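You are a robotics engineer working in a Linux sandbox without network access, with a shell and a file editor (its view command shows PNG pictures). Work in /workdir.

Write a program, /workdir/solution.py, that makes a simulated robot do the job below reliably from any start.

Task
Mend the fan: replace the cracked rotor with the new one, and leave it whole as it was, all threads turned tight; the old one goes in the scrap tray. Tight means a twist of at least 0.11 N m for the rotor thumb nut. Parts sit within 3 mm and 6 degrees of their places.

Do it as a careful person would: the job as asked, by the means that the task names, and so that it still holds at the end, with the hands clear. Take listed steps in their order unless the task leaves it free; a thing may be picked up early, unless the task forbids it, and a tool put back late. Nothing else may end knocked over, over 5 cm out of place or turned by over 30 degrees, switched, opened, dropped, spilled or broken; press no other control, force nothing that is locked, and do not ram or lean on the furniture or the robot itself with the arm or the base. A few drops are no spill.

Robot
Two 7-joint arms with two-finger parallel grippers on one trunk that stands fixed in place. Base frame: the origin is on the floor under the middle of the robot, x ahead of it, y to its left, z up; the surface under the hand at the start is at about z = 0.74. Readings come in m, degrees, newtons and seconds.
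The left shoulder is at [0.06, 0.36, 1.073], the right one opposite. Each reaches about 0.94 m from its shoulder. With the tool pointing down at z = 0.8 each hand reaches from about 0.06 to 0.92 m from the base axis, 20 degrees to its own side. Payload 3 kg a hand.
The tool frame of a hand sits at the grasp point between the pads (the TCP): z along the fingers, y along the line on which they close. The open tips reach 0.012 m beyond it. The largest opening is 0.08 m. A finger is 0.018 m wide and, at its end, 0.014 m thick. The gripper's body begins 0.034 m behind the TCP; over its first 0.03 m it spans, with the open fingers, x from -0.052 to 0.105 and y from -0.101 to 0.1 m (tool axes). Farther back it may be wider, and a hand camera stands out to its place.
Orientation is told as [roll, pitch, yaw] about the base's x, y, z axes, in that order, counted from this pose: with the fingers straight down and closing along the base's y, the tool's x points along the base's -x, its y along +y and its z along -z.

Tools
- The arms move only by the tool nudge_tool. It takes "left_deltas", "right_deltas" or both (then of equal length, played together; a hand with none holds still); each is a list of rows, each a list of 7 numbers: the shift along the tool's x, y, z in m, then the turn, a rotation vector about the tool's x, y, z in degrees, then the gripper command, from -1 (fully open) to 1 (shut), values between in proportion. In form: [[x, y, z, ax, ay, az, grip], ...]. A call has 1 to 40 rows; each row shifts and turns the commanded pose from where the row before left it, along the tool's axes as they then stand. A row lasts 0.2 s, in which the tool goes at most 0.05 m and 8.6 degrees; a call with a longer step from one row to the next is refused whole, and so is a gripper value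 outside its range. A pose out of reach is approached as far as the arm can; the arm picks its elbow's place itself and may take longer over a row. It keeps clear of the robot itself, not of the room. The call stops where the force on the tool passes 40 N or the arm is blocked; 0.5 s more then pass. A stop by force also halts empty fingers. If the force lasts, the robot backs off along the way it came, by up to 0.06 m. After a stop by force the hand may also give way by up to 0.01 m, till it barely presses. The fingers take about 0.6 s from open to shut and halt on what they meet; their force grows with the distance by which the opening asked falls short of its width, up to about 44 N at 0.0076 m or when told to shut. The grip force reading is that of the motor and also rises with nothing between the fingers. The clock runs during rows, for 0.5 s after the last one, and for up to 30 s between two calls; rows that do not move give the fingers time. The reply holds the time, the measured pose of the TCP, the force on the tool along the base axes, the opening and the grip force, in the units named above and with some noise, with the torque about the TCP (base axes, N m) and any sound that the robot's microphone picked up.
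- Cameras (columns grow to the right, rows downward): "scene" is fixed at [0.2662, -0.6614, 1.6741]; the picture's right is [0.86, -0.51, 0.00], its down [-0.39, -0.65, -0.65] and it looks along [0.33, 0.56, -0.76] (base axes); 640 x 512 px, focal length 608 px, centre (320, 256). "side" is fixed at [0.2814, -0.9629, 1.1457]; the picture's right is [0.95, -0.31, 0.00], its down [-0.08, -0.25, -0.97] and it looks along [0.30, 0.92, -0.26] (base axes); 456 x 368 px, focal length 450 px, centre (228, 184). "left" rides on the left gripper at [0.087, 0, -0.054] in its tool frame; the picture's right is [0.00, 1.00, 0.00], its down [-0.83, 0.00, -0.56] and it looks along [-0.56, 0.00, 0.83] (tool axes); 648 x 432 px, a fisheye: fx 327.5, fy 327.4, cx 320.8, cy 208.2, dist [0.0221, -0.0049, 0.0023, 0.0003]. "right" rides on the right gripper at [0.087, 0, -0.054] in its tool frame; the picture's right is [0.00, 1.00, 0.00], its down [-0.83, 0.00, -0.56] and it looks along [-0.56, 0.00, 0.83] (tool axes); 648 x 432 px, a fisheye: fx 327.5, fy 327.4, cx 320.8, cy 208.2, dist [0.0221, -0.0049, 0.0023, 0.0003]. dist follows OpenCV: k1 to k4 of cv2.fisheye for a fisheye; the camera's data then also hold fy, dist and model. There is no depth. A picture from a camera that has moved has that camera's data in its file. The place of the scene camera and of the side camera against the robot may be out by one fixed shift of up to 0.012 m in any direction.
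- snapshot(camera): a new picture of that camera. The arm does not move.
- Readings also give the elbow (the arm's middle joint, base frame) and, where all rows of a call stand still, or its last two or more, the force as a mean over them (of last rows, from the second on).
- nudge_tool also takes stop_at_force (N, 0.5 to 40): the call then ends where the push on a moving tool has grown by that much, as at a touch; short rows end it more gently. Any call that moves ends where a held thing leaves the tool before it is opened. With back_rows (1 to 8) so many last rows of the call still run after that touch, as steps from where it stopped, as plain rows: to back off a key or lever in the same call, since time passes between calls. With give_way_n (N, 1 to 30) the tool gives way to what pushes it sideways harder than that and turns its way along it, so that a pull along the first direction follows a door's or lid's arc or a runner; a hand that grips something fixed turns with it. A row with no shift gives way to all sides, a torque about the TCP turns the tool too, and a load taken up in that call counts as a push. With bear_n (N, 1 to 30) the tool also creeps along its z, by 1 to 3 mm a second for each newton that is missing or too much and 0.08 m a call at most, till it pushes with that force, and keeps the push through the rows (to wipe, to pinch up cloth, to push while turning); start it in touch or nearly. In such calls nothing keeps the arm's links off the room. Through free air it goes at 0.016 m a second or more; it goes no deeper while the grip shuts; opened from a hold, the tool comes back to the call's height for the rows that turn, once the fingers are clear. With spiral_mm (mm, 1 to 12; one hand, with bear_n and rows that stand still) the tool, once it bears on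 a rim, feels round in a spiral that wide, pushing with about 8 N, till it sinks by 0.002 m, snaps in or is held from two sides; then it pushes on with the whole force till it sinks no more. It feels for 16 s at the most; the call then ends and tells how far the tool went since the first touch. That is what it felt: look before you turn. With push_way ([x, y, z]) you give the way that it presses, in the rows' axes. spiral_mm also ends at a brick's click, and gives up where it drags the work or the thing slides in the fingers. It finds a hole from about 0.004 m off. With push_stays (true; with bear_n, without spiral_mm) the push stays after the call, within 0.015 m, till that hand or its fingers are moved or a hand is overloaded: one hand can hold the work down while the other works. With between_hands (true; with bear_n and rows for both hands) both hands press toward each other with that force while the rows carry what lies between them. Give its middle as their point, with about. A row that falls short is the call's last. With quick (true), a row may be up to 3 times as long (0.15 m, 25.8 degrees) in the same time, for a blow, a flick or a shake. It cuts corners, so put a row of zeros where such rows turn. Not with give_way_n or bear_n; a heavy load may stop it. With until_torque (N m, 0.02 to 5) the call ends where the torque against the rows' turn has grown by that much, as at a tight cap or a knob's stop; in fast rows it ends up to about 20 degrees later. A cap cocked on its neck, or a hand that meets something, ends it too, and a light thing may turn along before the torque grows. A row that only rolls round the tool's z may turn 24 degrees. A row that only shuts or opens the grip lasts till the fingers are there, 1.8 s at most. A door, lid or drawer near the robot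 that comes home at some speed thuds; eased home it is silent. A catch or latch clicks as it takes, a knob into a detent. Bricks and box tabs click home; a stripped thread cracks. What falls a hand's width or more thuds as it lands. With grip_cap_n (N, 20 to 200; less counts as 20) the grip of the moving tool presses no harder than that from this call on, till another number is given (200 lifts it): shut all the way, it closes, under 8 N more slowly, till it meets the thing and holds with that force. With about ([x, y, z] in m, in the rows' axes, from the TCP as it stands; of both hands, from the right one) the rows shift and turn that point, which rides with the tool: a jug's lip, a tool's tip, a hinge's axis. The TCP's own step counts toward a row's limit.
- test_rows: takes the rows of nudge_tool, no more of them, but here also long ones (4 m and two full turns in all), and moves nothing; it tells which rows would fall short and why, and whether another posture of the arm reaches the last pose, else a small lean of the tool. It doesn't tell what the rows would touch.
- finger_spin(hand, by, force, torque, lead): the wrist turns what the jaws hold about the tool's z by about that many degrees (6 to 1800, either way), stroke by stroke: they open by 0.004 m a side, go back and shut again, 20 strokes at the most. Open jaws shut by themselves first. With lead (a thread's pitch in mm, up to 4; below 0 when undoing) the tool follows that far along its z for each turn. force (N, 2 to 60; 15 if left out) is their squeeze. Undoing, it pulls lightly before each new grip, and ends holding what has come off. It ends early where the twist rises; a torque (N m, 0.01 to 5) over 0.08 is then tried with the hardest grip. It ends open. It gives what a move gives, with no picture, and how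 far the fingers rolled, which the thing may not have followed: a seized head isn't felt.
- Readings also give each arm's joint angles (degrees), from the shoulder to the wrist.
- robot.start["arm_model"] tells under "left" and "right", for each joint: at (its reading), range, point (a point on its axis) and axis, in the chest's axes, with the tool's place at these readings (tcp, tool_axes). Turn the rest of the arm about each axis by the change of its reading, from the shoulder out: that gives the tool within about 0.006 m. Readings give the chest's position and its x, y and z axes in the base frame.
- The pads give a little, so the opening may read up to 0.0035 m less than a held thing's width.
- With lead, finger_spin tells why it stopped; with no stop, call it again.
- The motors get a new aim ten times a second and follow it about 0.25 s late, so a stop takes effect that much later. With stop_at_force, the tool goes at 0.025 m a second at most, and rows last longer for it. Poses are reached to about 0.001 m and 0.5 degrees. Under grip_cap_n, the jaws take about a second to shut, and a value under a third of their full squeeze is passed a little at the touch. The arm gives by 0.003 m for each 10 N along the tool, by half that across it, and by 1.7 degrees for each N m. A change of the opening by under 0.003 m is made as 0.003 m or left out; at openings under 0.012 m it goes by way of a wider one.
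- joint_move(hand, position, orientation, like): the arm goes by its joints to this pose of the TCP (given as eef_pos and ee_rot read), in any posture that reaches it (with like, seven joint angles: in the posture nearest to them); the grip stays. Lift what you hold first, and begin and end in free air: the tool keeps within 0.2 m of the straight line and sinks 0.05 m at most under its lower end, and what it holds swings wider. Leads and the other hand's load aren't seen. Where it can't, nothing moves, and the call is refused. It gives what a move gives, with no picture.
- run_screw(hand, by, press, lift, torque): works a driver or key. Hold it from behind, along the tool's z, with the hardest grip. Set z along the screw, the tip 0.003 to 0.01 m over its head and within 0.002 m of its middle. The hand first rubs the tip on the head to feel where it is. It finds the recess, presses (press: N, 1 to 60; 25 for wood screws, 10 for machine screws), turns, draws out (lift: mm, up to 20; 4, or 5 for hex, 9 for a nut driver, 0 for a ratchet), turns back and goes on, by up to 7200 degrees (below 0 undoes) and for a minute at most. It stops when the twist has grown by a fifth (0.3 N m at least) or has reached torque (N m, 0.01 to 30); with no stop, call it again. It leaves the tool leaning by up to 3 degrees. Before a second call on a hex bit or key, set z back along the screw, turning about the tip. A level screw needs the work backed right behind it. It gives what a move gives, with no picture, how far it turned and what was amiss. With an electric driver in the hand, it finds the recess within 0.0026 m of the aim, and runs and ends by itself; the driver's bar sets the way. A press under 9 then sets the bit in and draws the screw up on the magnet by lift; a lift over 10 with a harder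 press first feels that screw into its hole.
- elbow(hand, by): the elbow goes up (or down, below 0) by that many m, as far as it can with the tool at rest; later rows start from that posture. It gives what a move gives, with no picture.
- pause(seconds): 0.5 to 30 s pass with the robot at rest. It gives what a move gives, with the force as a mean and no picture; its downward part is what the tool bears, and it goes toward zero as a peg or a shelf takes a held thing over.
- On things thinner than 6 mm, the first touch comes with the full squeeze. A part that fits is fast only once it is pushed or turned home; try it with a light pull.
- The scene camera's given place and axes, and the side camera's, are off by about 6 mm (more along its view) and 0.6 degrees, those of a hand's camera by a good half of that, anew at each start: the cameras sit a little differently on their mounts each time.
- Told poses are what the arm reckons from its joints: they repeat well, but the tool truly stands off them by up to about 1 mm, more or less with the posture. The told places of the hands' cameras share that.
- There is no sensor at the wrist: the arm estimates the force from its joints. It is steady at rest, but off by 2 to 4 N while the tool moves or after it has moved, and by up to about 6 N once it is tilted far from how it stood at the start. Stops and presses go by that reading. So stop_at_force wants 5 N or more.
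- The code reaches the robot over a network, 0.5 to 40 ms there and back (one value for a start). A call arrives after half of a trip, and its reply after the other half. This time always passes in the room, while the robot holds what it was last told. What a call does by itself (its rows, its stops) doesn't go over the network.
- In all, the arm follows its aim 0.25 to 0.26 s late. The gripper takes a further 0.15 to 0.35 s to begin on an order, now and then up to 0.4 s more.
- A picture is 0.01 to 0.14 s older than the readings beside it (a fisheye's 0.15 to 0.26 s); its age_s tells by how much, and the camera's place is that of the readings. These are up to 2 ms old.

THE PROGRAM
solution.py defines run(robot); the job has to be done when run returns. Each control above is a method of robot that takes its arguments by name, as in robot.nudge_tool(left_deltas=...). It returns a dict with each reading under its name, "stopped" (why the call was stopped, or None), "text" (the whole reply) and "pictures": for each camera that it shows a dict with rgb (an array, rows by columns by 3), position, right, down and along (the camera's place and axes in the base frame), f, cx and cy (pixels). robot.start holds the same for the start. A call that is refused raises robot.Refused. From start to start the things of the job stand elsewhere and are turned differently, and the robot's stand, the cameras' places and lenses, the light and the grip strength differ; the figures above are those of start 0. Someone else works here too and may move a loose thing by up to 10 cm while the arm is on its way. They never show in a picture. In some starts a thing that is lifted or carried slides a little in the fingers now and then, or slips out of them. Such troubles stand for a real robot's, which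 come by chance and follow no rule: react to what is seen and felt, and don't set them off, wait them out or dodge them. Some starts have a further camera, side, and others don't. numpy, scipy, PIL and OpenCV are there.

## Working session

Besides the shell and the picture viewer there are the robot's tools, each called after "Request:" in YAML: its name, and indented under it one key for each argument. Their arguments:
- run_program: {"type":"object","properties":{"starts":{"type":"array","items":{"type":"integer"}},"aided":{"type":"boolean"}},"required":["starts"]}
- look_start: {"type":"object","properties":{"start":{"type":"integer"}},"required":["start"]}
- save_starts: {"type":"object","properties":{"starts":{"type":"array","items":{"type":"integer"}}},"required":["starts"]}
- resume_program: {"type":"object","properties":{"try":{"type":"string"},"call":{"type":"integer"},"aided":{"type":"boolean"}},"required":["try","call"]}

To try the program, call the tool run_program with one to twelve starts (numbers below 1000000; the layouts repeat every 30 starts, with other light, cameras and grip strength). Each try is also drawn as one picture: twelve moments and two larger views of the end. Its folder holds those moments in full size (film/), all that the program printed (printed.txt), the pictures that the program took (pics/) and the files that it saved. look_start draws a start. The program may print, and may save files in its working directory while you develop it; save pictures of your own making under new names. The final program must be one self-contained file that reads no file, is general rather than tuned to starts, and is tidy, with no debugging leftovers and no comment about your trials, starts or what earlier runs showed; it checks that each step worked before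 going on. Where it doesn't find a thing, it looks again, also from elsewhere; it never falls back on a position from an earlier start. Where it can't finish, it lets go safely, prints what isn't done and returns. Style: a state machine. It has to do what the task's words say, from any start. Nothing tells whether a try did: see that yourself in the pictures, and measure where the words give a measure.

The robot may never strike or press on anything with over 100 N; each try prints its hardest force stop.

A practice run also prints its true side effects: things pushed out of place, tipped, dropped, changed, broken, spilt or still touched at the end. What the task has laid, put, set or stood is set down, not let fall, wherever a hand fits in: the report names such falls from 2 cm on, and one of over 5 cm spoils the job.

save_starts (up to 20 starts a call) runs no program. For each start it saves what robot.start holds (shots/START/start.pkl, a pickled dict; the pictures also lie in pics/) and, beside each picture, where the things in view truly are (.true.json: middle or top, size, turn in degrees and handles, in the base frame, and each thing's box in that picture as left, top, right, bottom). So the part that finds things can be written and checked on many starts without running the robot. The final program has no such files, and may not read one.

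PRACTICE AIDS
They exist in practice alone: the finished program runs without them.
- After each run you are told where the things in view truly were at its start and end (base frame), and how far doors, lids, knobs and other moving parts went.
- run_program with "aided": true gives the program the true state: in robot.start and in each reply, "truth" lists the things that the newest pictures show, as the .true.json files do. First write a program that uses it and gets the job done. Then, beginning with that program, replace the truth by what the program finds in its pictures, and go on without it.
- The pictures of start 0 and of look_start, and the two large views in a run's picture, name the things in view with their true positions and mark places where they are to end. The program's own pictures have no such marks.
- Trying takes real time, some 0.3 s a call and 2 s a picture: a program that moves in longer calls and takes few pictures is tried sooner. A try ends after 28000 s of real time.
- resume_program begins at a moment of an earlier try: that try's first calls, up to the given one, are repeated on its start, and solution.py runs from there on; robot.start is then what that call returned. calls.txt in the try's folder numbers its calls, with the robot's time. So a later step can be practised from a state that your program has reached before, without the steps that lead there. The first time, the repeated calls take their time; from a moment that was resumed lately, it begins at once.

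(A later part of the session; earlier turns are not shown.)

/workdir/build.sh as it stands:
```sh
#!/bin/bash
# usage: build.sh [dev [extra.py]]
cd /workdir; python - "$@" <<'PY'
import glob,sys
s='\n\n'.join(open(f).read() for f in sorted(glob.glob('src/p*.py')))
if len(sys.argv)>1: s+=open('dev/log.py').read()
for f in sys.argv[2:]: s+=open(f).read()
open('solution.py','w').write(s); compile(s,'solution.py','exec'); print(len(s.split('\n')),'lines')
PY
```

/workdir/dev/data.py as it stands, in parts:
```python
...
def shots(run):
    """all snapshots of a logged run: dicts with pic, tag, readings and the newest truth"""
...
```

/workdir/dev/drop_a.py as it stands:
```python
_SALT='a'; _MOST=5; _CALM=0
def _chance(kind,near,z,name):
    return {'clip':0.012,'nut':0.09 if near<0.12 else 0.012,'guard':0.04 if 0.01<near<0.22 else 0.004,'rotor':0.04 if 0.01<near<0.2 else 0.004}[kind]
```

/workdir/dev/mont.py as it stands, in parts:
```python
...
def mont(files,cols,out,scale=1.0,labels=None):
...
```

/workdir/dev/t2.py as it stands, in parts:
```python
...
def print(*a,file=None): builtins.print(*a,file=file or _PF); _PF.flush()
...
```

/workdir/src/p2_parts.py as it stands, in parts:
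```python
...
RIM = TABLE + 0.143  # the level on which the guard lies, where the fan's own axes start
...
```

Request:
run_program:
  starts: [0,1,7,10,18,19,20,21,22,24,25,26]
  aided: true

```text
start 0: the program ran to its end; ended at 1408 s after 839 calls; force stops 0; side effects: none; picture: runs/027_start0/film.png
truly, at the start (base frame, m): new rotor middle [0.675, 0.338, 0.757], turned -151.0 degrees; fan guard middle [0.51, 0.05, 0.912], turned -90.0 degrees; rotor thumb nut middle [0.51, 0.05, 0.904], turned -90.0 degrees; guard clip middle [0.51, 0.168, 0.897], turned -90.0 degrees; guard clip middle [0.51, -0.068, 0.897], turned -90.0 degrees; cracked rotor middle [0.51, 0.043, 0.877], turned -90.0 degrees; tfan scrap top [0.465, -0.232, 0.744], turned -119.0 degrees; table fan middle [0.51, 0.05, 0.823], turned -90.0 degrees
truly, at the end (base frame, m): new rotor middle [0.675, 0.338, 0.757], turned -151.0 degrees; fan guard middle [0.479, 0.53, 0.769], turned -90.0 degrees; rotor thumb nut middle [0.53, 0.112, 0.863], turned 153.0 degrees; guard clip middle [0.491, 0.288, 0.75], turned -90.0 degrees; guard clip middle [0.6, -0.42, 0.75], turned 180.0 degrees; cracked rotor middle [0.51, 0.043, 0.877], turned -91.0 degrees; tfan scrap top [0.465, -0.232, 0.744], turned -119.0 degrees; scrap tray middle [0.465, -0.232, 0.751], turned -119.0 degrees; leaflet middle [0.798, -0.358, 0.873], turned -93.0 degrees
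DROP thumb nut at r 0.08 z 0.95 -> [0.53, 0.112, 0.863] r 0.06 tilt 152
Trouble trying to undo the thumb nut: the left hand has lost its hold.
Trouble trying to put things in order: the thumb nut is not to be seen.
Trouble trying to put things in order: the thumb nut is not to be seen.
Trouble trying to put things in order: the thumb nut is not to be seen.
Trouble trying to put things in order: the thumb nut is not to be seen.
Trouble trying to put things in order: the thumb nut is not to be seen.
Trouble trying to put things in order: the thumb nut is not to be seen.
Trouble trying to put things in order: the thumb nut is not to be seen.
Trouble trying to put things in order: the thumb nut is not to be seen.
Not done: undo the thumb nut; lay the cracked rotor in the scrap tray; put the new rotor on; screw the thumb nut on; tighten the thumb nut; put the guard on; push the clips on; check the work.
calls 839 pics 225 t 1408.1 cpu 36

start 1: the program ran to its end; ended at 307 s after 258 calls; force stops 0; side effects: none; picture: runs/027_start1/film.png
truly, at the start (base frame, m): new rotor middle [0.69, 0.392, 0.757], turned -14.0 degrees; fan guard middle [0.56, 0.05, 0.912], turned -90.0 degrees; rotor thumb nut middle [0.56, 0.05, 0.904], turned -90.0 degrees; guard clip middle [0.56, 0.168, 0.897], turned -90.0 degrees; guard clip middle [0.56, -0.068, 0.897], turned -90.0 degrees; cracked rotor middle [0.56, 0.043, 0.877], turned -90.0 degrees; tfan scrap top [0.578, -0.269, 0.744], turned -88.0 degrees; table fan middle [0.56, 0.05, 0.823], turned -90.0 degrees; scrap tray middle [0.578, -0.269, 0.751], turned -88.0 degrees
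truly, at the end (base frame, m): new rotor middle [0.69, 0.392, 0.757], turned -14.0 degrees; fan guard middle [0.494, 0.187, 0.838], turned -121.0 degrees; rotor thumb nut middle [0.561, 0.05, 0.904], turned -90.0 degrees; guard clip middle [0.509, 0.318, 0.75], turned -90.0 degrees; guard clip middle [0.572, -0.493, 0.75], turned -141.0 degrees; cracked rotor middle [0.561, 0.044, 0.877], turned -90.0 degrees; tfan scrap top [0.578, -0.269, 0.744], turned -88.0 degrees; scrap tray middle [0.578, -0.269, 0.751], turned -88.0 degrees
DROP right clip at r 0.54 z 1.01 -> [0.572, -0.493, 0.75] r 0.54 tilt 0
Trouble trying to pull the clips off: the right hand has lost its hold.
DROP guard at r 0.09 z 1.01 -> [0.494, 0.187, 0.838] r 0.15 tilt 53
Trouble trying to lift the guard off: the left hand has lost its hold.
Trouble trying to lift the guard off: the guard can't be gripped on the fan.
Trouble trying to lift the guard off: the guard can't be gripped on the fan.
Trouble trying to lift the guard off: the guard can't be gripped on the fan.
Trouble trying to lift the guard off: the guard can't be gripped on the fan.
Trouble trying to lift the guard off: the guard can't be gripped on the fan.
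Trouble trying to lift the guard off: the guard can't be gripped on the fan.
Trouble trying to lift the guard off: the guard can't be gripped on the fan.
Trouble trying to lift the guard off: the guard can't be gripped on the fan.
Not done: lift the guard off; undo the thumb nut; lay the cracked rotor in the scrap tray; put the new rotor on; screw the thumb nut on; tighten the thumb nut; put the guard on; push the clips on; check the work.
calls 258 pics 62 t 306.6 cpu 19

start 7: the program ran to its end; ended at 276 s after 228 calls; force stops 0; side effects: none; picture: runs/027_start7/film.png
truly, at the start (base frame, m): new rotor middle [0.506, 0.23, 0.757], turned 102.0 degrees; fan guard middle [0.46, -0.05, 0.912], turned -90.0 degrees; rotor thumb nut middle [0.46, -0.05, 0.904], turned -90.0 degrees; guard clip middle [0.46, 0.068, 0.897], turned -90.0 degrees; guard clip middle [0.46, -0.168, 0.897], turned -90.0 degrees; cracked rotor middle [0.46, -0.056, 0.877], turned -90.0 degrees; tfan scrap top [0.457, -0.361, 0.744], turned -125.0 degrees; leaflet middle [0.746, -0.357, 0.873], turned -93.0 degrees; table fan middle [0.46, -0.05, 0.823], turned -90.0 degrees; scrap tray middle [0.457, -0.361, 0.751], turned -125.0 degrees
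truly, at the end (base frame, m): new rotor middle [0.505, 0.231, 0.759], turned 103.0 degrees; fan guard middle [0.551, 0.173, 0.777], turned -85.0 degrees; rotor thumb nut middle [0.461, -0.05, 0.904], turned -90.0 degrees; guard clip middle [0.441, 0.408, 0.75], turned -90.0 degrees; guard clip middle [0.38, -0.572, 0.75], turned -90.0 degrees; cracked rotor middle [0.462, -0.057, 0.877], turned -90.0 degrees; tfan scrap top [0.457, -0.361, 0.744], turned -125.0 degrees; scrap tray middle [0.457, -0.361, 0.751], turned -125.0 degrees; leaflet middle [0.746, -0.357, 0.873], turned -93.0 degrees
DROP guard at r 0.21 z 1.01 -> [0.551, 0.173, 0.777] r 0.24 tilt 5
Trouble trying to lift the guard off: the left hand has lost its hold.
Trouble trying to put things in order: there is no way to get at the guard.
Trouble trying to put things in order: there is no way to get at the guard.
Trouble trying to put things in order: there is no way to get at the guard.
Trouble trying to put things in order: there is no way to get at the guard.
Trouble trying to put things in order: there is no way to get at the guard.
Trouble trying to put things in order: there is no way to get at the guard.
Trouble trying to put things in order: there is no way to get at the guard.
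Trouble trying to put things in order: there is no way to get at the guard.
Not done: lift the guard off; undo the thumb nut; lay the cracked rotor in the scrap tray; put the new rotor on; screw the thumb nut on; tighten the thumb nut; put the guard on; push the clips on; check the work.
calls 228 pics 52 t 276.2 cpu 19

start 10: the program ran to its end; ended at 1476 s after 732 calls; force stops 0; side effects: none; picture: runs/027_start10/film.png
truly, at the start (base frame, m): new rotor middle [0.687, 0.239, 0.757], turned 107.0 degrees; fan guard middle [0.46, 0.05, 0.912], turned -90.0 degrees; rotor thumb nut middle [0.46, 0.05, 0.904], turned -90.0 degrees; guard clip middle [0.46, 0.168, 0.897], turned -90.0 degrees; guard clip middle [0.46, -0.068, 0.897], turned -90.0 degrees; cracked rotor middle [0.46, 0.044, 0.877], turned -90.0 degrees; tfan scrap top [0.483, -0.287, 0.744], turned -111.0 degrees; leaflet middle [0.779, -0.185, 0.873], turned -99.0 degrees; scrap tray middle [0.483, -0.287, 0.751], turned -111.0 degrees; table fan middle [0.46, 0.05, 0.823], turned -90.0 degrees
truly, at the end (base frame, m): new rotor middle [0.687, 0.239, 0.757], turned 107.0 degrees; fan guard middle [0.518, 0.499, 0.769], turned -90.0 degrees; rotor thumb nut middle [0.496, 0.112, 0.866], turned -43.0 degrees; guard clip middle [0.461, 0.264, 0.75], turned -105.0 degrees; guard clip middle [0.41, -0.489, 0.75], turned -89.0 degrees; cracked rotor middle [0.466, 0.05, 0.877], turned 19.0 degrees; tfan scrap top [0.483, -0.287, 0.744], turned -111.0 degrees; scrap tray middle [0.483, -0.287, 0.751], turned -111.0 degrees
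Trouble trying to pull the clips off: the left hand has lost its hold.
DROP thumb nut at r 0.00 z 0.93 -> [0.461, 0.051, 0.912] r 0.00 tilt 0
Trouble trying to undo the thumb nut: the left hand has lost its hold.
DROP thumb nut at r 0.02 z 0.95 -> [0.496, 0.112, 0.866] r 0.07 tilt 69
Trouble trying to undo the thumb nut: the left hand has lost its hold.
Trouble trying to put things in order: the thumb nut is not to be seen.
Trouble trying to put things in order: the thumb nut is not to be seen.
Trouble trying to put things in order: the thumb nut is not to be seen.
Trouble trying to put things in order: the thumb nut is not to be seen.
Trouble trying to put things in order: the thumb nut is not to be seen.
Trouble trying to put things in order: the thumb nut is not to be seen.
Trouble trying to put things in order: the thumb nut is not to be seen.
Not done: undo the thumb nut; lay the cracked rotor in the scrap tray; put the new rotor on; screw the thumb nut on; tighten the thumb nut; put the guard on; push the clips on; check the work.
calls 732 pics 193 t 1476.0 cpu 33

start 18: the program ran to its end; ended at 1390 s after 811 calls; force stops 0; side effects: none; picture: runs/027_start18/film.png
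truly, at the start (base frame, m): new rotor middle [0.506, 0.291, 0.757], turned -92.0 degrees; fan guard middle [0.46, 0.0, 0.912], turned -90.0 degrees; rotor thumb nut middle [0.46, 0.0, 0.904], turned -90.0 degrees; guard clip middle [0.46, 0.118, 0.897], turned -90.0 degrees; guard clip middle [0.46, -0.118, 0.897], turned -90.0 degrees; cracked rotor middle [0.46, -0.006, 0.877], turned -90.0 degrees; tfan scrap top [0.448, -0.331, 0.744], turned -94.0 degrees; scrap tray middle [0.448, -0.331, 0.751], turned -94.0 degrees; table fan middle [0.46, 0.0, 0.823], turned -90.0 degrees; leaflet middle [0.801, -0.308, 0.873], turned -88.0 degrees
truly, at the end (base frame, m): new rotor middle [0.506, 0.291, 0.757], turned -92.0 degrees; fan guard middle [0.669, 0.499, 0.769], turned -90.0 degrees; rotor thumb nut middle [0.423, 0.048, 0.867], turned -141.0 degrees; guard clip middle [0.69, 0.218, 0.75], turned -90.0 degrees; guard clip middle [0.62, -0.469, 0.75], turned 180.0 degrees; cracked rotor middle [0.456, -0.01, 0.877], turned -70.0 degrees; tfan scrap top [0.448, -0.331, 0.744], turned -94.0 degrees; scrap tray middle [0.448, -0.331, 0.751], turned -94.0 degrees; leaflet middle [0.801, -0.308, 0.873], turned -88.0 degrees
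DROP thumb nut at r 0.00 z 0.93 -> [0.46, 0.0, 0.912] r 0.00 tilt 0
Trouble trying to undo the thumb nut: the left hand has lost its hold.
DROP thumb nut at r 0.00 z 0.93 -> [0.458, -0.001, 0.912] r 0.00 tilt 0
Trouble trying to undo the thumb nut: the left hand has lost its hold.
DROP thumb nut at r 0.03 z 0.95 -> [0.423, 0.048, 0.867] r 0.06 tilt 120
Trouble trying to undo the thumb nut: the left hand has lost its hold.
Trouble trying to put things in order: the thumb nut is not to be seen.
Trouble trying to put things in order: the thumb nut is not to be seen.
Trouble trying to put things in order: the thumb nut is not to be seen.
Trouble trying to put things in order: the thumb nut is not to be seen.
Trouble trying to put things in order: the thumb nut is not to be seen.
Trouble trying to put things in order: the thumb nut is not to be seen.
Not done: undo the thumb nut; lay the cracked rotor in the scrap tray; put the new rotor on; screw the thumb nut on; tighten the thumb nut; put the guard on; push the clips on; check the work.
calls 811 pics 216 t 1390.3 cpu 34

start 19: the program ran to its end; ended at 993 s after 625 calls; force stops 0; side effects: none; picture: runs/027_start19/film.png
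truly, at the start (base frame, m): new rotor middle [0.39, 0.264, 0.757], turned 90.0 degrees; fan guard middle [0.46, 0.0, 0.912], turned -90.0 degrees; rotor thumb nut middle [0.46, 0.0, 0.904], turned -90.0 degrees; guard clip middle [0.46, 0.118, 0.897], turned -90.0 degrees; guard clip middle [0.46, -0.118, 0.897], turned -90.0 degrees; cracked rotor middle [0.46, -0.006, 0.877], turned -90.0 degrees; tfan scrap top [0.442, -0.312, 0.744], turned -106.0 degrees; table fan middle [0.46, 0.0, 0.823], turned -90.0 degrees; leaflet middle [0.773, -0.267, 0.873], turned -81.0 degrees; scrap tray middle [0.442, -0.312, 0.751], turned -106.0 degrees
truly, at the end (base frame, m): new rotor middle [0.39, 0.264, 0.757], turned 90.0 degrees; fan guard middle [0.526, 0.136, 0.838], turned -58.0 degrees; rotor thumb nut middle [0.461, 0.001, 0.904], turned -91.0 degrees; guard clip middle [0.431, 0.471, 0.75], turned -111.0 degrees; guard clip middle [0.589, -0.532, 0.75], turned 36.0 degrees; cracked rotor middle [0.461, -0.006, 0.877], turned -90.0 degrees; tfan scrap top [0.442, -0.312, 0.744], turned -106.0 degrees; scrap tray middle [0.442, -0.312, 0.751], turned -106.0 degrees; leaflet middle [0.773, -0.267, 0.873], turned -81.0 degrees
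DROP right clip at r 0.47 z 1.01 -> [0.594, -0.448, 0.749] r 0.47 tilt 90
Trouble trying to pull the clips off: the right hand has lost its hold.
DROP left clip at r 0.12 z 0.92 -> [0.461, 0.118, 0.899] r 0.12 tilt 0
Trouble trying to pull the clips off: the left hand has lost its hold.
DROP guard at r 0.17 z 1.01 -> [0.526, 0.136, 0.838] r 0.15 tilt 53
Trouble trying to lift the guard off: the left hand has lost its hold.
Trouble trying to put things in order: the guard is not to be seen.
Trouble trying to put things in order: the guard is not to be seen.
Trouble trying to put things in order: the guard is not to be seen.
Trouble trying to put things in order: the guard is not to be seen.
Trouble trying to put things in order: the guard is not to be seen.
Trouble trying to put things in order: the guard is not to be seen.
Trouble trying to put things in order: the guard is not to be seen.
Trouble trying to put things in order: the guard is not to be seen.
Not done: lift the guard off; undo the thumb nut; lay the cracked rotor in the scrap tray; put the new rotor on; screw the thumb nut on; tighten the thumb nut; put the guard on; push the clips on; check the work.
calls 625 pics 153 t 992.8 cpu 184

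start 20: the program ran to its end; ended at 1492 s after 882 calls; force stops 0; side effects: none; picture: runs/027_start20/film.png
truly, at the start (base frame, m): new rotor middle [0.617, 0.342, 0.757], turned -16.0 degrees; fan guard middle [0.56, 0.0, 0.912], turned -90.0 degrees; rotor thumb nut middle [0.56, 0.0, 0.904], turned -90.0 degrees; guard clip middle [0.56, 0.118, 0.897], turned -90.0 degrees; guard clip middle [0.56, -0.118, 0.897], turned -90.0 degrees; cracked rotor middle [0.56, -0.006, 0.877], turned -90.0 degrees; tfan scrap top [0.57, -0.306, 0.744], turned -76.0 degrees; table fan middle [0.56, 0.0, 0.823], turned -90.0 degrees; leaflet middle [0.816, -0.182, 0.873], turned -90.0 degrees; scrap tray middle [0.57, -0.306, 0.751], turned -76.0 degrees
truly, at the end (base frame, m): new rotor middle [0.617, 0.342, 0.757], turned -16.0 degrees; fan guard middle [0.481, 0.531, 0.769], turned -91.0 degrees; rotor thumb nut middle [0.604, 0.042, 0.863], turned -122.0 degrees; guard clip middle [0.497, 0.239, 0.75], turned -90.0 degrees; guard clip middle [0.672, -0.501, 0.75], turned -90.0 degrees; cracked rotor middle [0.556, 0.003, 0.877], turned 99.0 degrees; tfan scrap top [0.57, -0.306, 0.744], turned -76.0 degrees; scrap tray middle [0.57, -0.306, 0.751], turned -76.0 degrees
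DROP left clip at r 0.24 z 0.91 -> [0.497, 0.239, 0.75] r 0.25 tilt 0
Trouble trying to pull the clips off: the left hand has lost its hold.
DROP thumb nut at r 0.00 z 0.93 -> [0.56, 0.0, 0.912] r 0.00 tilt 0
Trouble trying to undo the thumb nut: the left hand has lost its hold.
DROP thumb nut at r 0.04 z 0.95 -> [0.604, 0.042, 0.863] r 0.06 tilt 39
Trouble trying to undo the thumb nut: the left hand has lost its hold.
Trouble trying to put things in order: the thumb nut is not to be seen.
Trouble trying to put things in order: the thumb nut is not to be seen.
Trouble trying to put things in order: the thumb nut is not to be seen.
Trouble trying to put things in order: the thumb nut is not to be seen.
Trouble trying to put things in order: the thumb nut is not to be seen.
Trouble trying to put things in order: the thumb nut is not to be seen.
Trouble trying to put things in order: the thumb nut is not to be seen.
Not done: undo the thumb nut; lay the cracked rotor in the scrap tray; put the new rotor on; screw the thumb nut on; tighten the thumb nut; put the guard on; push the clips on; check the work.
calls 882 pics 237 t 1491.7 cpu 36

start 21: the program ran to its end; ended at 1496 s after 935 calls; force stops 0; side effects: none; picture: runs/027_start21/film.png
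truly, at the start (base frame, m): new rotor middle [0.598, 0.25, 0.757], turned -67.0 degrees; fan guard middle [0.51, -0.05, 0.912], turned -90.0 degrees; rotor thumb nut middle [0.51, -0.05, 0.904], turned -90.0 degrees; guard clip middle [0.51, 0.068, 0.897], turned -90.0 degrees; guard clip middle [0.51, -0.168, 0.897], turned -90.0 degrees; cracked rotor middle [0.51, -0.056, 0.877], turned -90.0 degrees; tfan scrap top [0.519, -0.34, 0.744], turned -92.0 degrees; scrap tray middle [0.519, -0.34, 0.751], turned -92.0 degrees; leaflet middle [0.796, -0.423, 0.873], turned -87.0 degrees; table fan middle [0.51, -0.05, 0.823], turned -90.0 degrees
truly, at the end (base frame, m): new rotor middle [0.51, -0.056, 0.877], turned -94.0 degrees; fan guard middle [0.51, -0.05, 0.912], turned -93.0 degrees; rotor thumb nut middle [0.51, -0.05, 0.904], turned 70.0 degrees; guard clip middle [0.69, 0.42, 0.75], turned -90.0 degrees; guard clip middle [0.485, -0.388, 0.754], turned -70.0 degrees; cracked rotor middle [0.511, -0.307, 0.761], turned -70.0 degrees; tfan scrap top [0.492, -0.301, 0.744], turned -70.0 degrees; leaflet middle [0.796, -0.423, 0.873], turned -87.0 degrees; scrap tray middle [0.492, -0.301, 0.751], turned -70.0 degrees
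DROP right clip at r 0.35 z 0.89 -> [0.489, -0.424, 0.754] r 0.37 tilt 0
Trouble trying to pull the clips off: the right hand has lost its hold.
DROP thumb nut at r 0.00 z 0.94 -> [0.511, -0.05, 0.912] r 0.00 tilt 0
Trouble trying to push the clips on: the right clip can't be picked up.
Trouble trying to push the clips on: the right clip can't be picked up.
DROP right clip at r 0.35 z 0.85 -> [0.478, -0.387, 0.754] r 0.34 tilt 0
Trouble trying to push the clips on: the right hand has lost its hold.
Trouble trying to push the clips on: the right clip can't be picked up.
Trouble trying to push the clips on: the right clip can't be picked up.
Trouble trying to push the clips on: the right clip can't be picked up.
Trouble trying to push the clips on: the right clip can't be picked up.
Trouble trying to push the clips on: the right clip can't be picked up.
Trouble trying to push the clips on: the right clip can't be picked up.
Not done: push the clips on; check the work.
calls 935 pics 229 t 1495.6 cpu 48

start 22: the program ran to its end; ended at 1004 s after 776 calls; force stops 0; side effects: none; picture: runs/027_start22/film.png
truly, at the start (base frame, m): new rotor middle [0.647, 0.33, 0.757], turned 132.0 degrees; fan guard middle [0.61, 0.05, 0.912], turned -90.0 degrees; rotor thumb nut middle [0.61, 0.05, 0.904], turned -90.0 degrees; guard clip middle [0.61, 0.168, 0.897], turned -90.0 degrees; guard clip middle [0.61, -0.068, 0.897], turned -90.0 degrees; cracked rotor middle [0.61, 0.043, 0.877], turned -90.0 degrees; tfan scrap top [0.546, -0.273, 0.744], turned -96.0 degrees; table fan middle [0.61, 0.05, 0.823], turned -90.0 degrees; scrap tray middle [0.546, -0.273, 0.751], turned -96.0 degrees
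truly, at the end (base frame, m): new rotor middle [0.647, 0.33, 0.757], turned 132.0 degrees; fan guard middle [0.612, 0.053, 0.912], turned -89.0 degrees; rotor thumb nut middle [0.612, 0.054, 0.904], turned -88.0 degrees; guard clip middle [0.609, 0.171, 0.899], turned -161.0 degrees; guard clip middle [0.549, -0.49, 0.75], turned -90.0 degrees; cracked rotor middle [0.613, 0.047, 0.877], turned -88.0 degrees; tfan scrap top [0.546, -0.273, 0.744], turned -96.0 degrees; scrap tray middle [0.546, -0.273, 0.751], turned -96.0 degrees
DROP left clip at r 0.12 z 0.91 -> [0.61, 0.168, 0.897] r 0.12 tilt 0
Trouble trying to pull the clips off: the left hand has lost its hold.
Trouble trying to put things in order: the left clip is not to be seen.
Trouble trying to put things in order: the left clip is not to be seen.
Trouble trying to put things in order: the left clip is not to be seen.
Trouble trying to put things in order: the left clip is not to be seen.
Trouble trying to put things in order: the left clip is not to be seen.
Trouble trying to put things in order: the left clip is not to be seen.
Trouble trying to put things in order: the left clip is not to be seen.
Trouble trying to put things in order: the left clip is not to be seen.
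Not done: pull the clips off; lift the guard off; undo the thumb nut; lay the cracked rotor in the scrap tray; put the new rotor on; screw the thumb nut on; tighten the thumb nut; put the guard on; push the clips on; check the work.
calls 776 pics 211 t 1003.6 cpu 33

start 24: the program ran to its end; ended at 1369 s after 833 calls; force stops 0; side effects: none; picture: runs/027_start24/film.png
truly, at the start (base frame, m): new rotor middle [0.451, 0.254, 0.757], turned -78.0 degrees; fan guard middle [0.51, 0.0, 0.912], turned -90.0 degrees; rotor thumb nut middle [0.51, 0.0, 0.904], turned -90.0 degrees; guard clip middle [0.51, 0.118, 0.897], turned -90.0 degrees; guard clip middle [0.51, -0.118, 0.897], turned -90.0 degrees; cracked rotor middle [0.51, -0.006, 0.877], turned -90.0 degrees; tfan scrap top [0.498, -0.304, 0.744], turned -73.0 degrees; table fan middle [0.51, 0.0, 0.823], turned -90.0 degrees; scrap tray middle [0.498, -0.304, 0.751], turned -73.0 degrees
truly, at the end (base frame, m): new rotor middle [0.451, 0.254, 0.757], turned -78.0 degrees; fan guard middle [0.691, 0.38, 0.769], turned -90.0 degrees; rotor thumb nut middle [0.477, 0.069, 0.864], turned 123.0 degrees; guard clip middle [0.47, 0.487, 0.75], turned -90.0 degrees; guard clip middle [0.619, -0.489, 0.75], turned -165.0 degrees; cracked rotor middle [0.514, -0.006, 0.877], turned -63.0 degrees; tfan scrap top [0.498, -0.304, 0.744], turned -73.0 degrees; scrap tray middle [0.498, -0.304, 0.751], turned -73.0 degrees; leaflet middle [0.813, -0.397, 0.873], turned -84.0 degrees
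DROP thumb nut at r 0.00 z 0.93 -> [0.511, 0.0, 0.912] r 0.00 tilt 0
Trouble trying to undo the thumb nut: the left hand has lost its hold.
DROP thumb nut at r 0.03 z 0.95 -> [0.477, 0.069, 0.864] r 0.08 tilt 43
Trouble trying to undo the thumb nut: the left hand has lost its hold.
Trouble trying to put things in order: the thumb nut is not to be seen.
Trouble trying to put things in order: the thumb nut is not to be seen.
Trouble trying to put things in order: the thumb nut is not to be seen.
Trouble trying to put things in order: the thumb nut is not to be seen.
Trouble trying to put things in order: the thumb nut is not to be seen.
Trouble trying to put things in order: the thumb nut is not to be seen.
Trouble trying to put things in order: the thumb nut is not to be seen.
Not done: undo the thumb nut; lay the cracked rotor in the scrap tray; put the new rotor on; screw the thumb nut on; tighten the thumb nut; put the guard on; push the clips on; check the work.
calls 833 pics 225 t 1369.4 cpu 35

start 25: the program ran to its end; ended at 986 s after 1027 calls; force stops 0; side effects: none; picture: runs/027_start25/film.png
truly, at the start (base frame, m): new rotor middle [0.651, 0.424, 0.757], turned -29.0 degrees; fan guard middle [0.51, 0.05, 0.912], turned -90.0 degrees; rotor thumb nut middle [0.51, 0.05, 0.904], turned -90.0 degrees; guard clip middle [0.51, 0.168, 0.897], turned -90.0 degrees; guard clip middle [0.51, -0.068, 0.897], turned -90.0 degrees; cracked rotor middle [0.51, 0.044, 0.877], turned -90.0 degrees; tfan scrap top [0.482, -0.269, 0.744], turned -81.0 degrees; leaflet middle [0.817, -0.167, 0.873], turned -85.0 degrees; scrap tray middle [0.482, -0.269, 0.751], turned -81.0 degrees; table fan middle [0.51, 0.05, 0.823], turned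 -90.0 degrees
truly, at the end (base frame, m): new rotor middle [0.651, 0.424, 0.757], turned -29.0 degrees; fan guard middle [0.493, 0.216, 0.848], turned -88.0 degrees; rotor thumb nut middle [0.511, 0.05, 0.904], turned -90.0 degrees; guard clip middle [0.496, 0.454, 0.75], turned 36.0 degrees; guard clip middle [0.659, -0.441, 0.75], turned -155.0 degrees; cracked rotor middle [0.51, 0.044, 0.877], turned -90.0 degrees; tfan scrap top [0.482, -0.269, 0.744], turned -81.0 degrees; scrap tray middle [0.482, -0.269, 0.751], turned -81.0 degrees
Trouble trying to pull the clips off: the right hand has lost its hold.
DROP right clip at r 0.50 z 0.80 -> [0.626, -0.479, 0.749] r 0.54 tilt 90
Trouble trying to put things in order: the right hand has lost its hold.
DROP guard at r 0.00 z 1.01 -> [0.511, 0.049, 0.912] r 0.00 tilt 0
Trouble trying to lift the guard off: the left hand has lost its hold.
DROP guard at r 0.14 z 1.01 -> [0.493, 0.216, 0.848] r 0.17 tilt 41
Trouble trying to lift the guard off: the left hand has lost its hold.
Trouble trying to put things in order: the guard is not to be seen.
Trouble trying to put things in order: the guard is not to be seen.
Trouble trying to put things in order: the guard is not to be seen.
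Trouble trying to put things in order: the guard is not to be seen.
Trouble trying to put things in order: the guard is not to be seen.
Trouble trying to put things in order: the guard is not to be seen.
Trouble trying to put things in order: the guard is not to be seen.
Not done: lift the guard off; undo the thumb nut; lay the cracked rotor in the scrap tray; put the new rotor on; screw the thumb nut on; tighten the thumb nut; put the guard on; push the clips on; check the work.
calls 1027 pics 161 t 985.7 cpu 187

start 26: the program ran to its end; ended at 773 s after 409 calls; force stops 0; side effects: tfan cracked was dropped, not set down; picture: runs/027_start26/film.png
truly, at the start (base frame, m): new rotor middle [0.473, 0.329, 0.757], turned -92.0 degrees; fan guard middle [0.46, 0.0, 0.912], turned -90.0 degrees; rotor thumb nut middle [0.46, 0.0, 0.904], turned -90.0 degrees; guard clip middle [0.46, 0.118, 0.897], turned -90.0 degrees; guard clip middle [0.46, -0.118, 0.897], turned -90.0 degrees; cracked rotor middle [0.46, -0.006, 0.877], turned -90.0 degrees; tfan scrap top [0.473, -0.331, 0.744], turned -107.0 degrees; leaflet middle [0.799, -0.37, 0.873], turned -95.0 degrees; table fan middle [0.46, 0.0, 0.823], turned -90.0 degrees; scrap tray middle [0.473, -0.331, 0.751], turned -107.0 degrees
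truly, at the end (base frame, m): new rotor middle [0.473, 0.329, 0.757], turned -92.0 degrees; fan guard middle [0.667, 0.209, 0.769], turned -90.0 degrees; rotor thumb nut middle [0.402, 0.523, 0.75], turned 80.0 degrees; guard clip middle [0.619, 0.461, 0.75], turned -90.0 degrees; guard clip middle [0.411, -0.552, 0.75], turned -90.0 degrees; cracked rotor middle [0.458, -0.028, 0.877], turned 17.0 degrees; tfan scrap top [0.473, -0.331, 0.744], turned -107.0 degrees; scrap tray middle [0.473, -0.331, 0.751], turned -107.0 degrees; leaflet middle [0.799, -0.37, 0.873], turned -95.0 degrees
DROP guard at r 0.28 z 1.01 -> [0.667, 0.209, 0.769] r 0.29 tilt 0
Trouble trying to lift the guard off: the left hand has lost its hold.
DROP thumb nut at r 0.00 z 0.93 -> [0.461, 0.0, 0.912] r 0.00 tilt 0
Trouble trying to undo the thumb nut: the left hand has lost its hold.
Trouble trying to lay the cracked rotor in the scrap tray: the cracked rotor can't be gripped on the fan.
DROP cracked rotor at r 0.04 z 0.98 -> [0.452, -0.031, 0.877] r 0.03 tilt 15
Trouble trying to lay the cracked rotor in the scrap tray: the right hand has lost its hold.
Trouble trying to lay the cracked rotor in the scrap tray: the cracked rotor can't be gripped on the fan.
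Trouble trying to lay the cracked rotor in the scrap tray: the cracked rotor can't be gripped on the fan.
Trouble trying to lay the cracked rotor in the scrap tray: the cracked rotor can't be gripped on the fan.
Trouble trying to lay the cracked rotor in the scrap tray: the cracked rotor can't be gripped on the fan.
Trouble trying to lay the cracked rotor in the scrap tray: the cracked rotor can't be gripped on the fan.
Trouble trying to lay the cracked rotor in the scrap tray: the cracked rotor can't be gripped on the fan.
Trouble trying to lay the cracked rotor in the scrap tray: the cracked rotor can't be gripped on the fan.
Not done: lay the cracked rotor in the scrap tray; put the new rotor on; screw the thumb nut on; tighten the thumb nut; put the guard on; push the clips on; check the work.
calls 409 pics 86 t 773.5 cpu 24
```

```bash
cd /workdir
echo; sed -n '/^#fit_clips/,$p' runs/027_start21/log.txt | grep -E "^#|^!" | grep -E "\->|TROUBLE|^!" | cut -c1-160 | head -14; echo; sed -n '/^#scrap_rotor/,$p' runs/027_start26/log.txt | grep "^#" | grep -E "\->|TROUBLE" | cut -c1-150 | head -9; echo;  sed -n '/DROP/,$p' runs/027_start22/log.txt | grep "^#" | grep -E "\->|TROUBLE" | cut -c1-150 | head -4
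cd dev; python - <<'E'
from data import *; from mont import mont
f=[];lab=[]
for s in(0,20,24,1,25,7,26,21,22):
    S=shots(f'027_start{s}'); L=open(f'/workdir/runs/027_start{s}/log.txt').read().split('\n')
    i=max(k for k,l in enumerate(L) if 'DROP' in l); p=[int(l.split('pic')[-1]) for l in L[i:] if l.startswith('>') and 'snaps' in l][0]
    f.append(S[p-1]['file']); lab.append(f'{s}:{p}')
mont(f,3,'/tmp/m.png',0.75,lab)
E
```

```text
#     examine -> True (0.4881 -0.4251 0.7430 y90.1 t0.0) err -0.9 0.9 -1.0 sup 0.63 pic90
#    choose_grasp right clip -> [right (0.4881 -0.4251 0.7590 y105.1 t0.0) 0]   pic90
#   make_ready -> (0.4881 -0.4251 0.7590 y105.1 t0.0)  sup 0.63 pic90
#     confirm right clip -> True (0.4878 -0.4253 0.7430 y90.1 t0.0) err -1.2 0.7 -1.0 sup 0.52 pic91
! 390 stopped in row 14 (right hand): the force on the tool changed by as much as was asked; the commanded pose now lies on the row's line, as far along as the 
! 391 stopped in row 2 (right hand): the force on the tool changed by as much as was asked; the commanded pose now lies on the row's line, as far along as the t
#    straddle -> False  sup 0.52 pic91
#   grasp -> False  sup 0.52 pic91
#     examine -> True (0.4884 -0.4253 0.7433 y90.1 t0.0) err -0.6 0.7 -0.7 sup 0.63 pic93
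#    choose_grasp right clip -> [right (0.4884 -0.4253 0.7593 y105.1 t0.0) 0]   pic93
#   make_ready -> (0.4884 -0.4253 0.7593 y105.1 t0.0)  sup 0.63 pic93
#     confirm right clip -> True (0.4884 -0.4258 0.7433 y90.1 t0.0) err -0.6 0.2 -0.7 sup 0.55 pic94
! 402 stopped in row 14 (right hand): the force on the tool changed by as much as was asked; the commanded pose now lies on the row's line, as far along as the 
! 403 stopped in row 2 (right hand): the force on the tool changed by as much as was asked; the commanded pose now lies on the row's line, as far along as the t

#   nearby scrap tray ->  (0.4724 -0.3297 0.7400 y-17.3 t0.0) err -0.6 1.3 0.0 y-0.3 sup 0.62 pic49
#  examine -> True (0.4724 -0.3297 0.7400 y-17.3 t0.0) err -0.6 1.3 0.0 y-0.3 sup 0.62 pic49
#  sits cracked rotor -> True (0.0000 0.0000 0.0000 y0.0 t0.0)  pic49
#   nearby fan ->  (0.4574 -0.0011 0.8830 y-45.9 t0.0) err 0.4 0.9 0.0 y0.1 sup 0.51 pic50
#  see_fan -> view  sup 0.51 pic50
#    confirm cracked rotor -> False (0.4574 -0.0011 0.8600 y-45.9 t0.0) err 0.2 1.2 0.0 y-57.9 sup 0.14 pic51
#   straddle -> False  sup 0.14 pic51
#  grasp -> False  sup 0.14 pic51
# take_off TROUBLE the cracked rotor can't be gripped on the fan 

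# DROP left clip at r 0.12 z 0.91 -> [0.61, 0.168, 0.897] r 0.12 tilt 0
#  take_off TROUBLE the left hand has lost its hold 
# remove TROUBLE the left hand has lost its hold 
#pull_clips TROUBLE the left hand has lost its hold 
```

View /tmp/m.png

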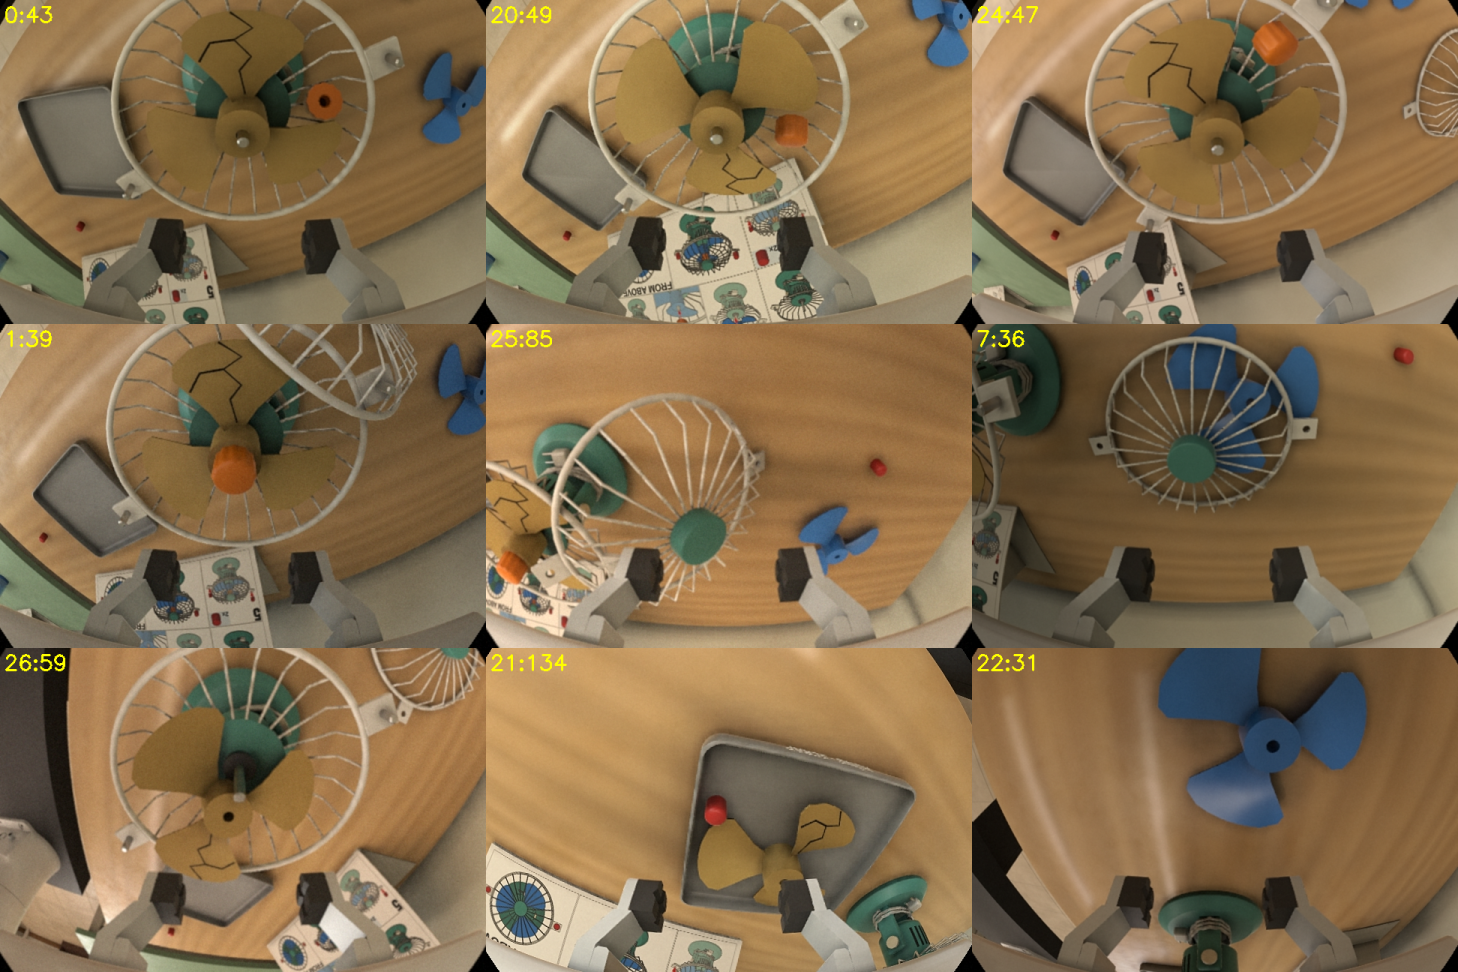

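```bash
cd /workdir && sed -n '/DROP thumb/,/^#scrap_rotor/p' runs/027_start26/log.txt | grep -vE "^> [0-9]+ (nudge|snaps)" | grep -E "^#|^!|finge" -A0 | grep -v "^--" | grep -E "\->|^!|finge" | cut -c1-150 | head -30; python - <<'E'
import json
last=None
for l in open('/workdir/runs/027_start26/log.jsonl'):
    d=json.loads(l)
    t={x['name']:x for x in d.get('truth') or []}
    if 'table fan' in t:
        y=t['table fan']['yaw']
        if last is not None and abs(y-last)>1: print(d['n'],d['call'],d['args'],last,y,d['tag'][-40:], t.get('rotor thumb nut',{}).get('centre'))
        last=y
E
```

```text
# DROP thumb nut at r 0.00 z 0.93 -> [0.461, 0.0, 0.912] r 0.00 tilt 0
# find_on_fan -> True (0.4606 0.0010 0.9017 y0.5 t0.0) err -0.4 1.0 -0.3 sup 0.93 pic45
#   sits thumb nut -> False (-0.0004 -0.0000 0.0072 y0.0 t0.0)  pic45
#    confirm thumb nut -> True (0.4609 0.0010 0.9017 y0.5 t0.0) err -0.1 1.0 -0.3 sup 0.95 pic46
#    confirm thumb nut -> True (0.4609 0.0011 0.9017 y0.5 t0.0) err -0.1 1.1 -0.3 sup 0.75 pic47
#   straddle -> True  sup 0.95 pic47
> 213 finge hand=left by=-720 lead=-1.25 
! 213 fingers rolled: -421.0
! 213 strokes: 4
! 213 stopped: it has come off its thread and is still held
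#    spin_nut -> kes: 4|stopped: it has come off its thread and is still held   pic47
#   choose_place -> (0.4000 0.5200 0.7560 y60.2 t0.0)   pic47
#   regard ->  held [ -0.    0.1 -16.8] y0.0 t0.0 (0.3999 0.5204 0.8091 y60.2 t0.1) err -2.1 -2.6 1.1 sup 0.42 pic48
! 221 stopped in row 19 (left hand): the force on the tool changed by as much as was asked; the commanded pose now lies on the row's line, as far alon
#    lower -> 0.0009   pic48
#   set_down -> True   pic48
213 finger_spin {'hand': 'left', 'by': -720, 'lead': -1.25} -90.0 44.0 ndo_nut/remove/take_off/unscrew/spin_nut [0.457, -0.001, 0.918]
```

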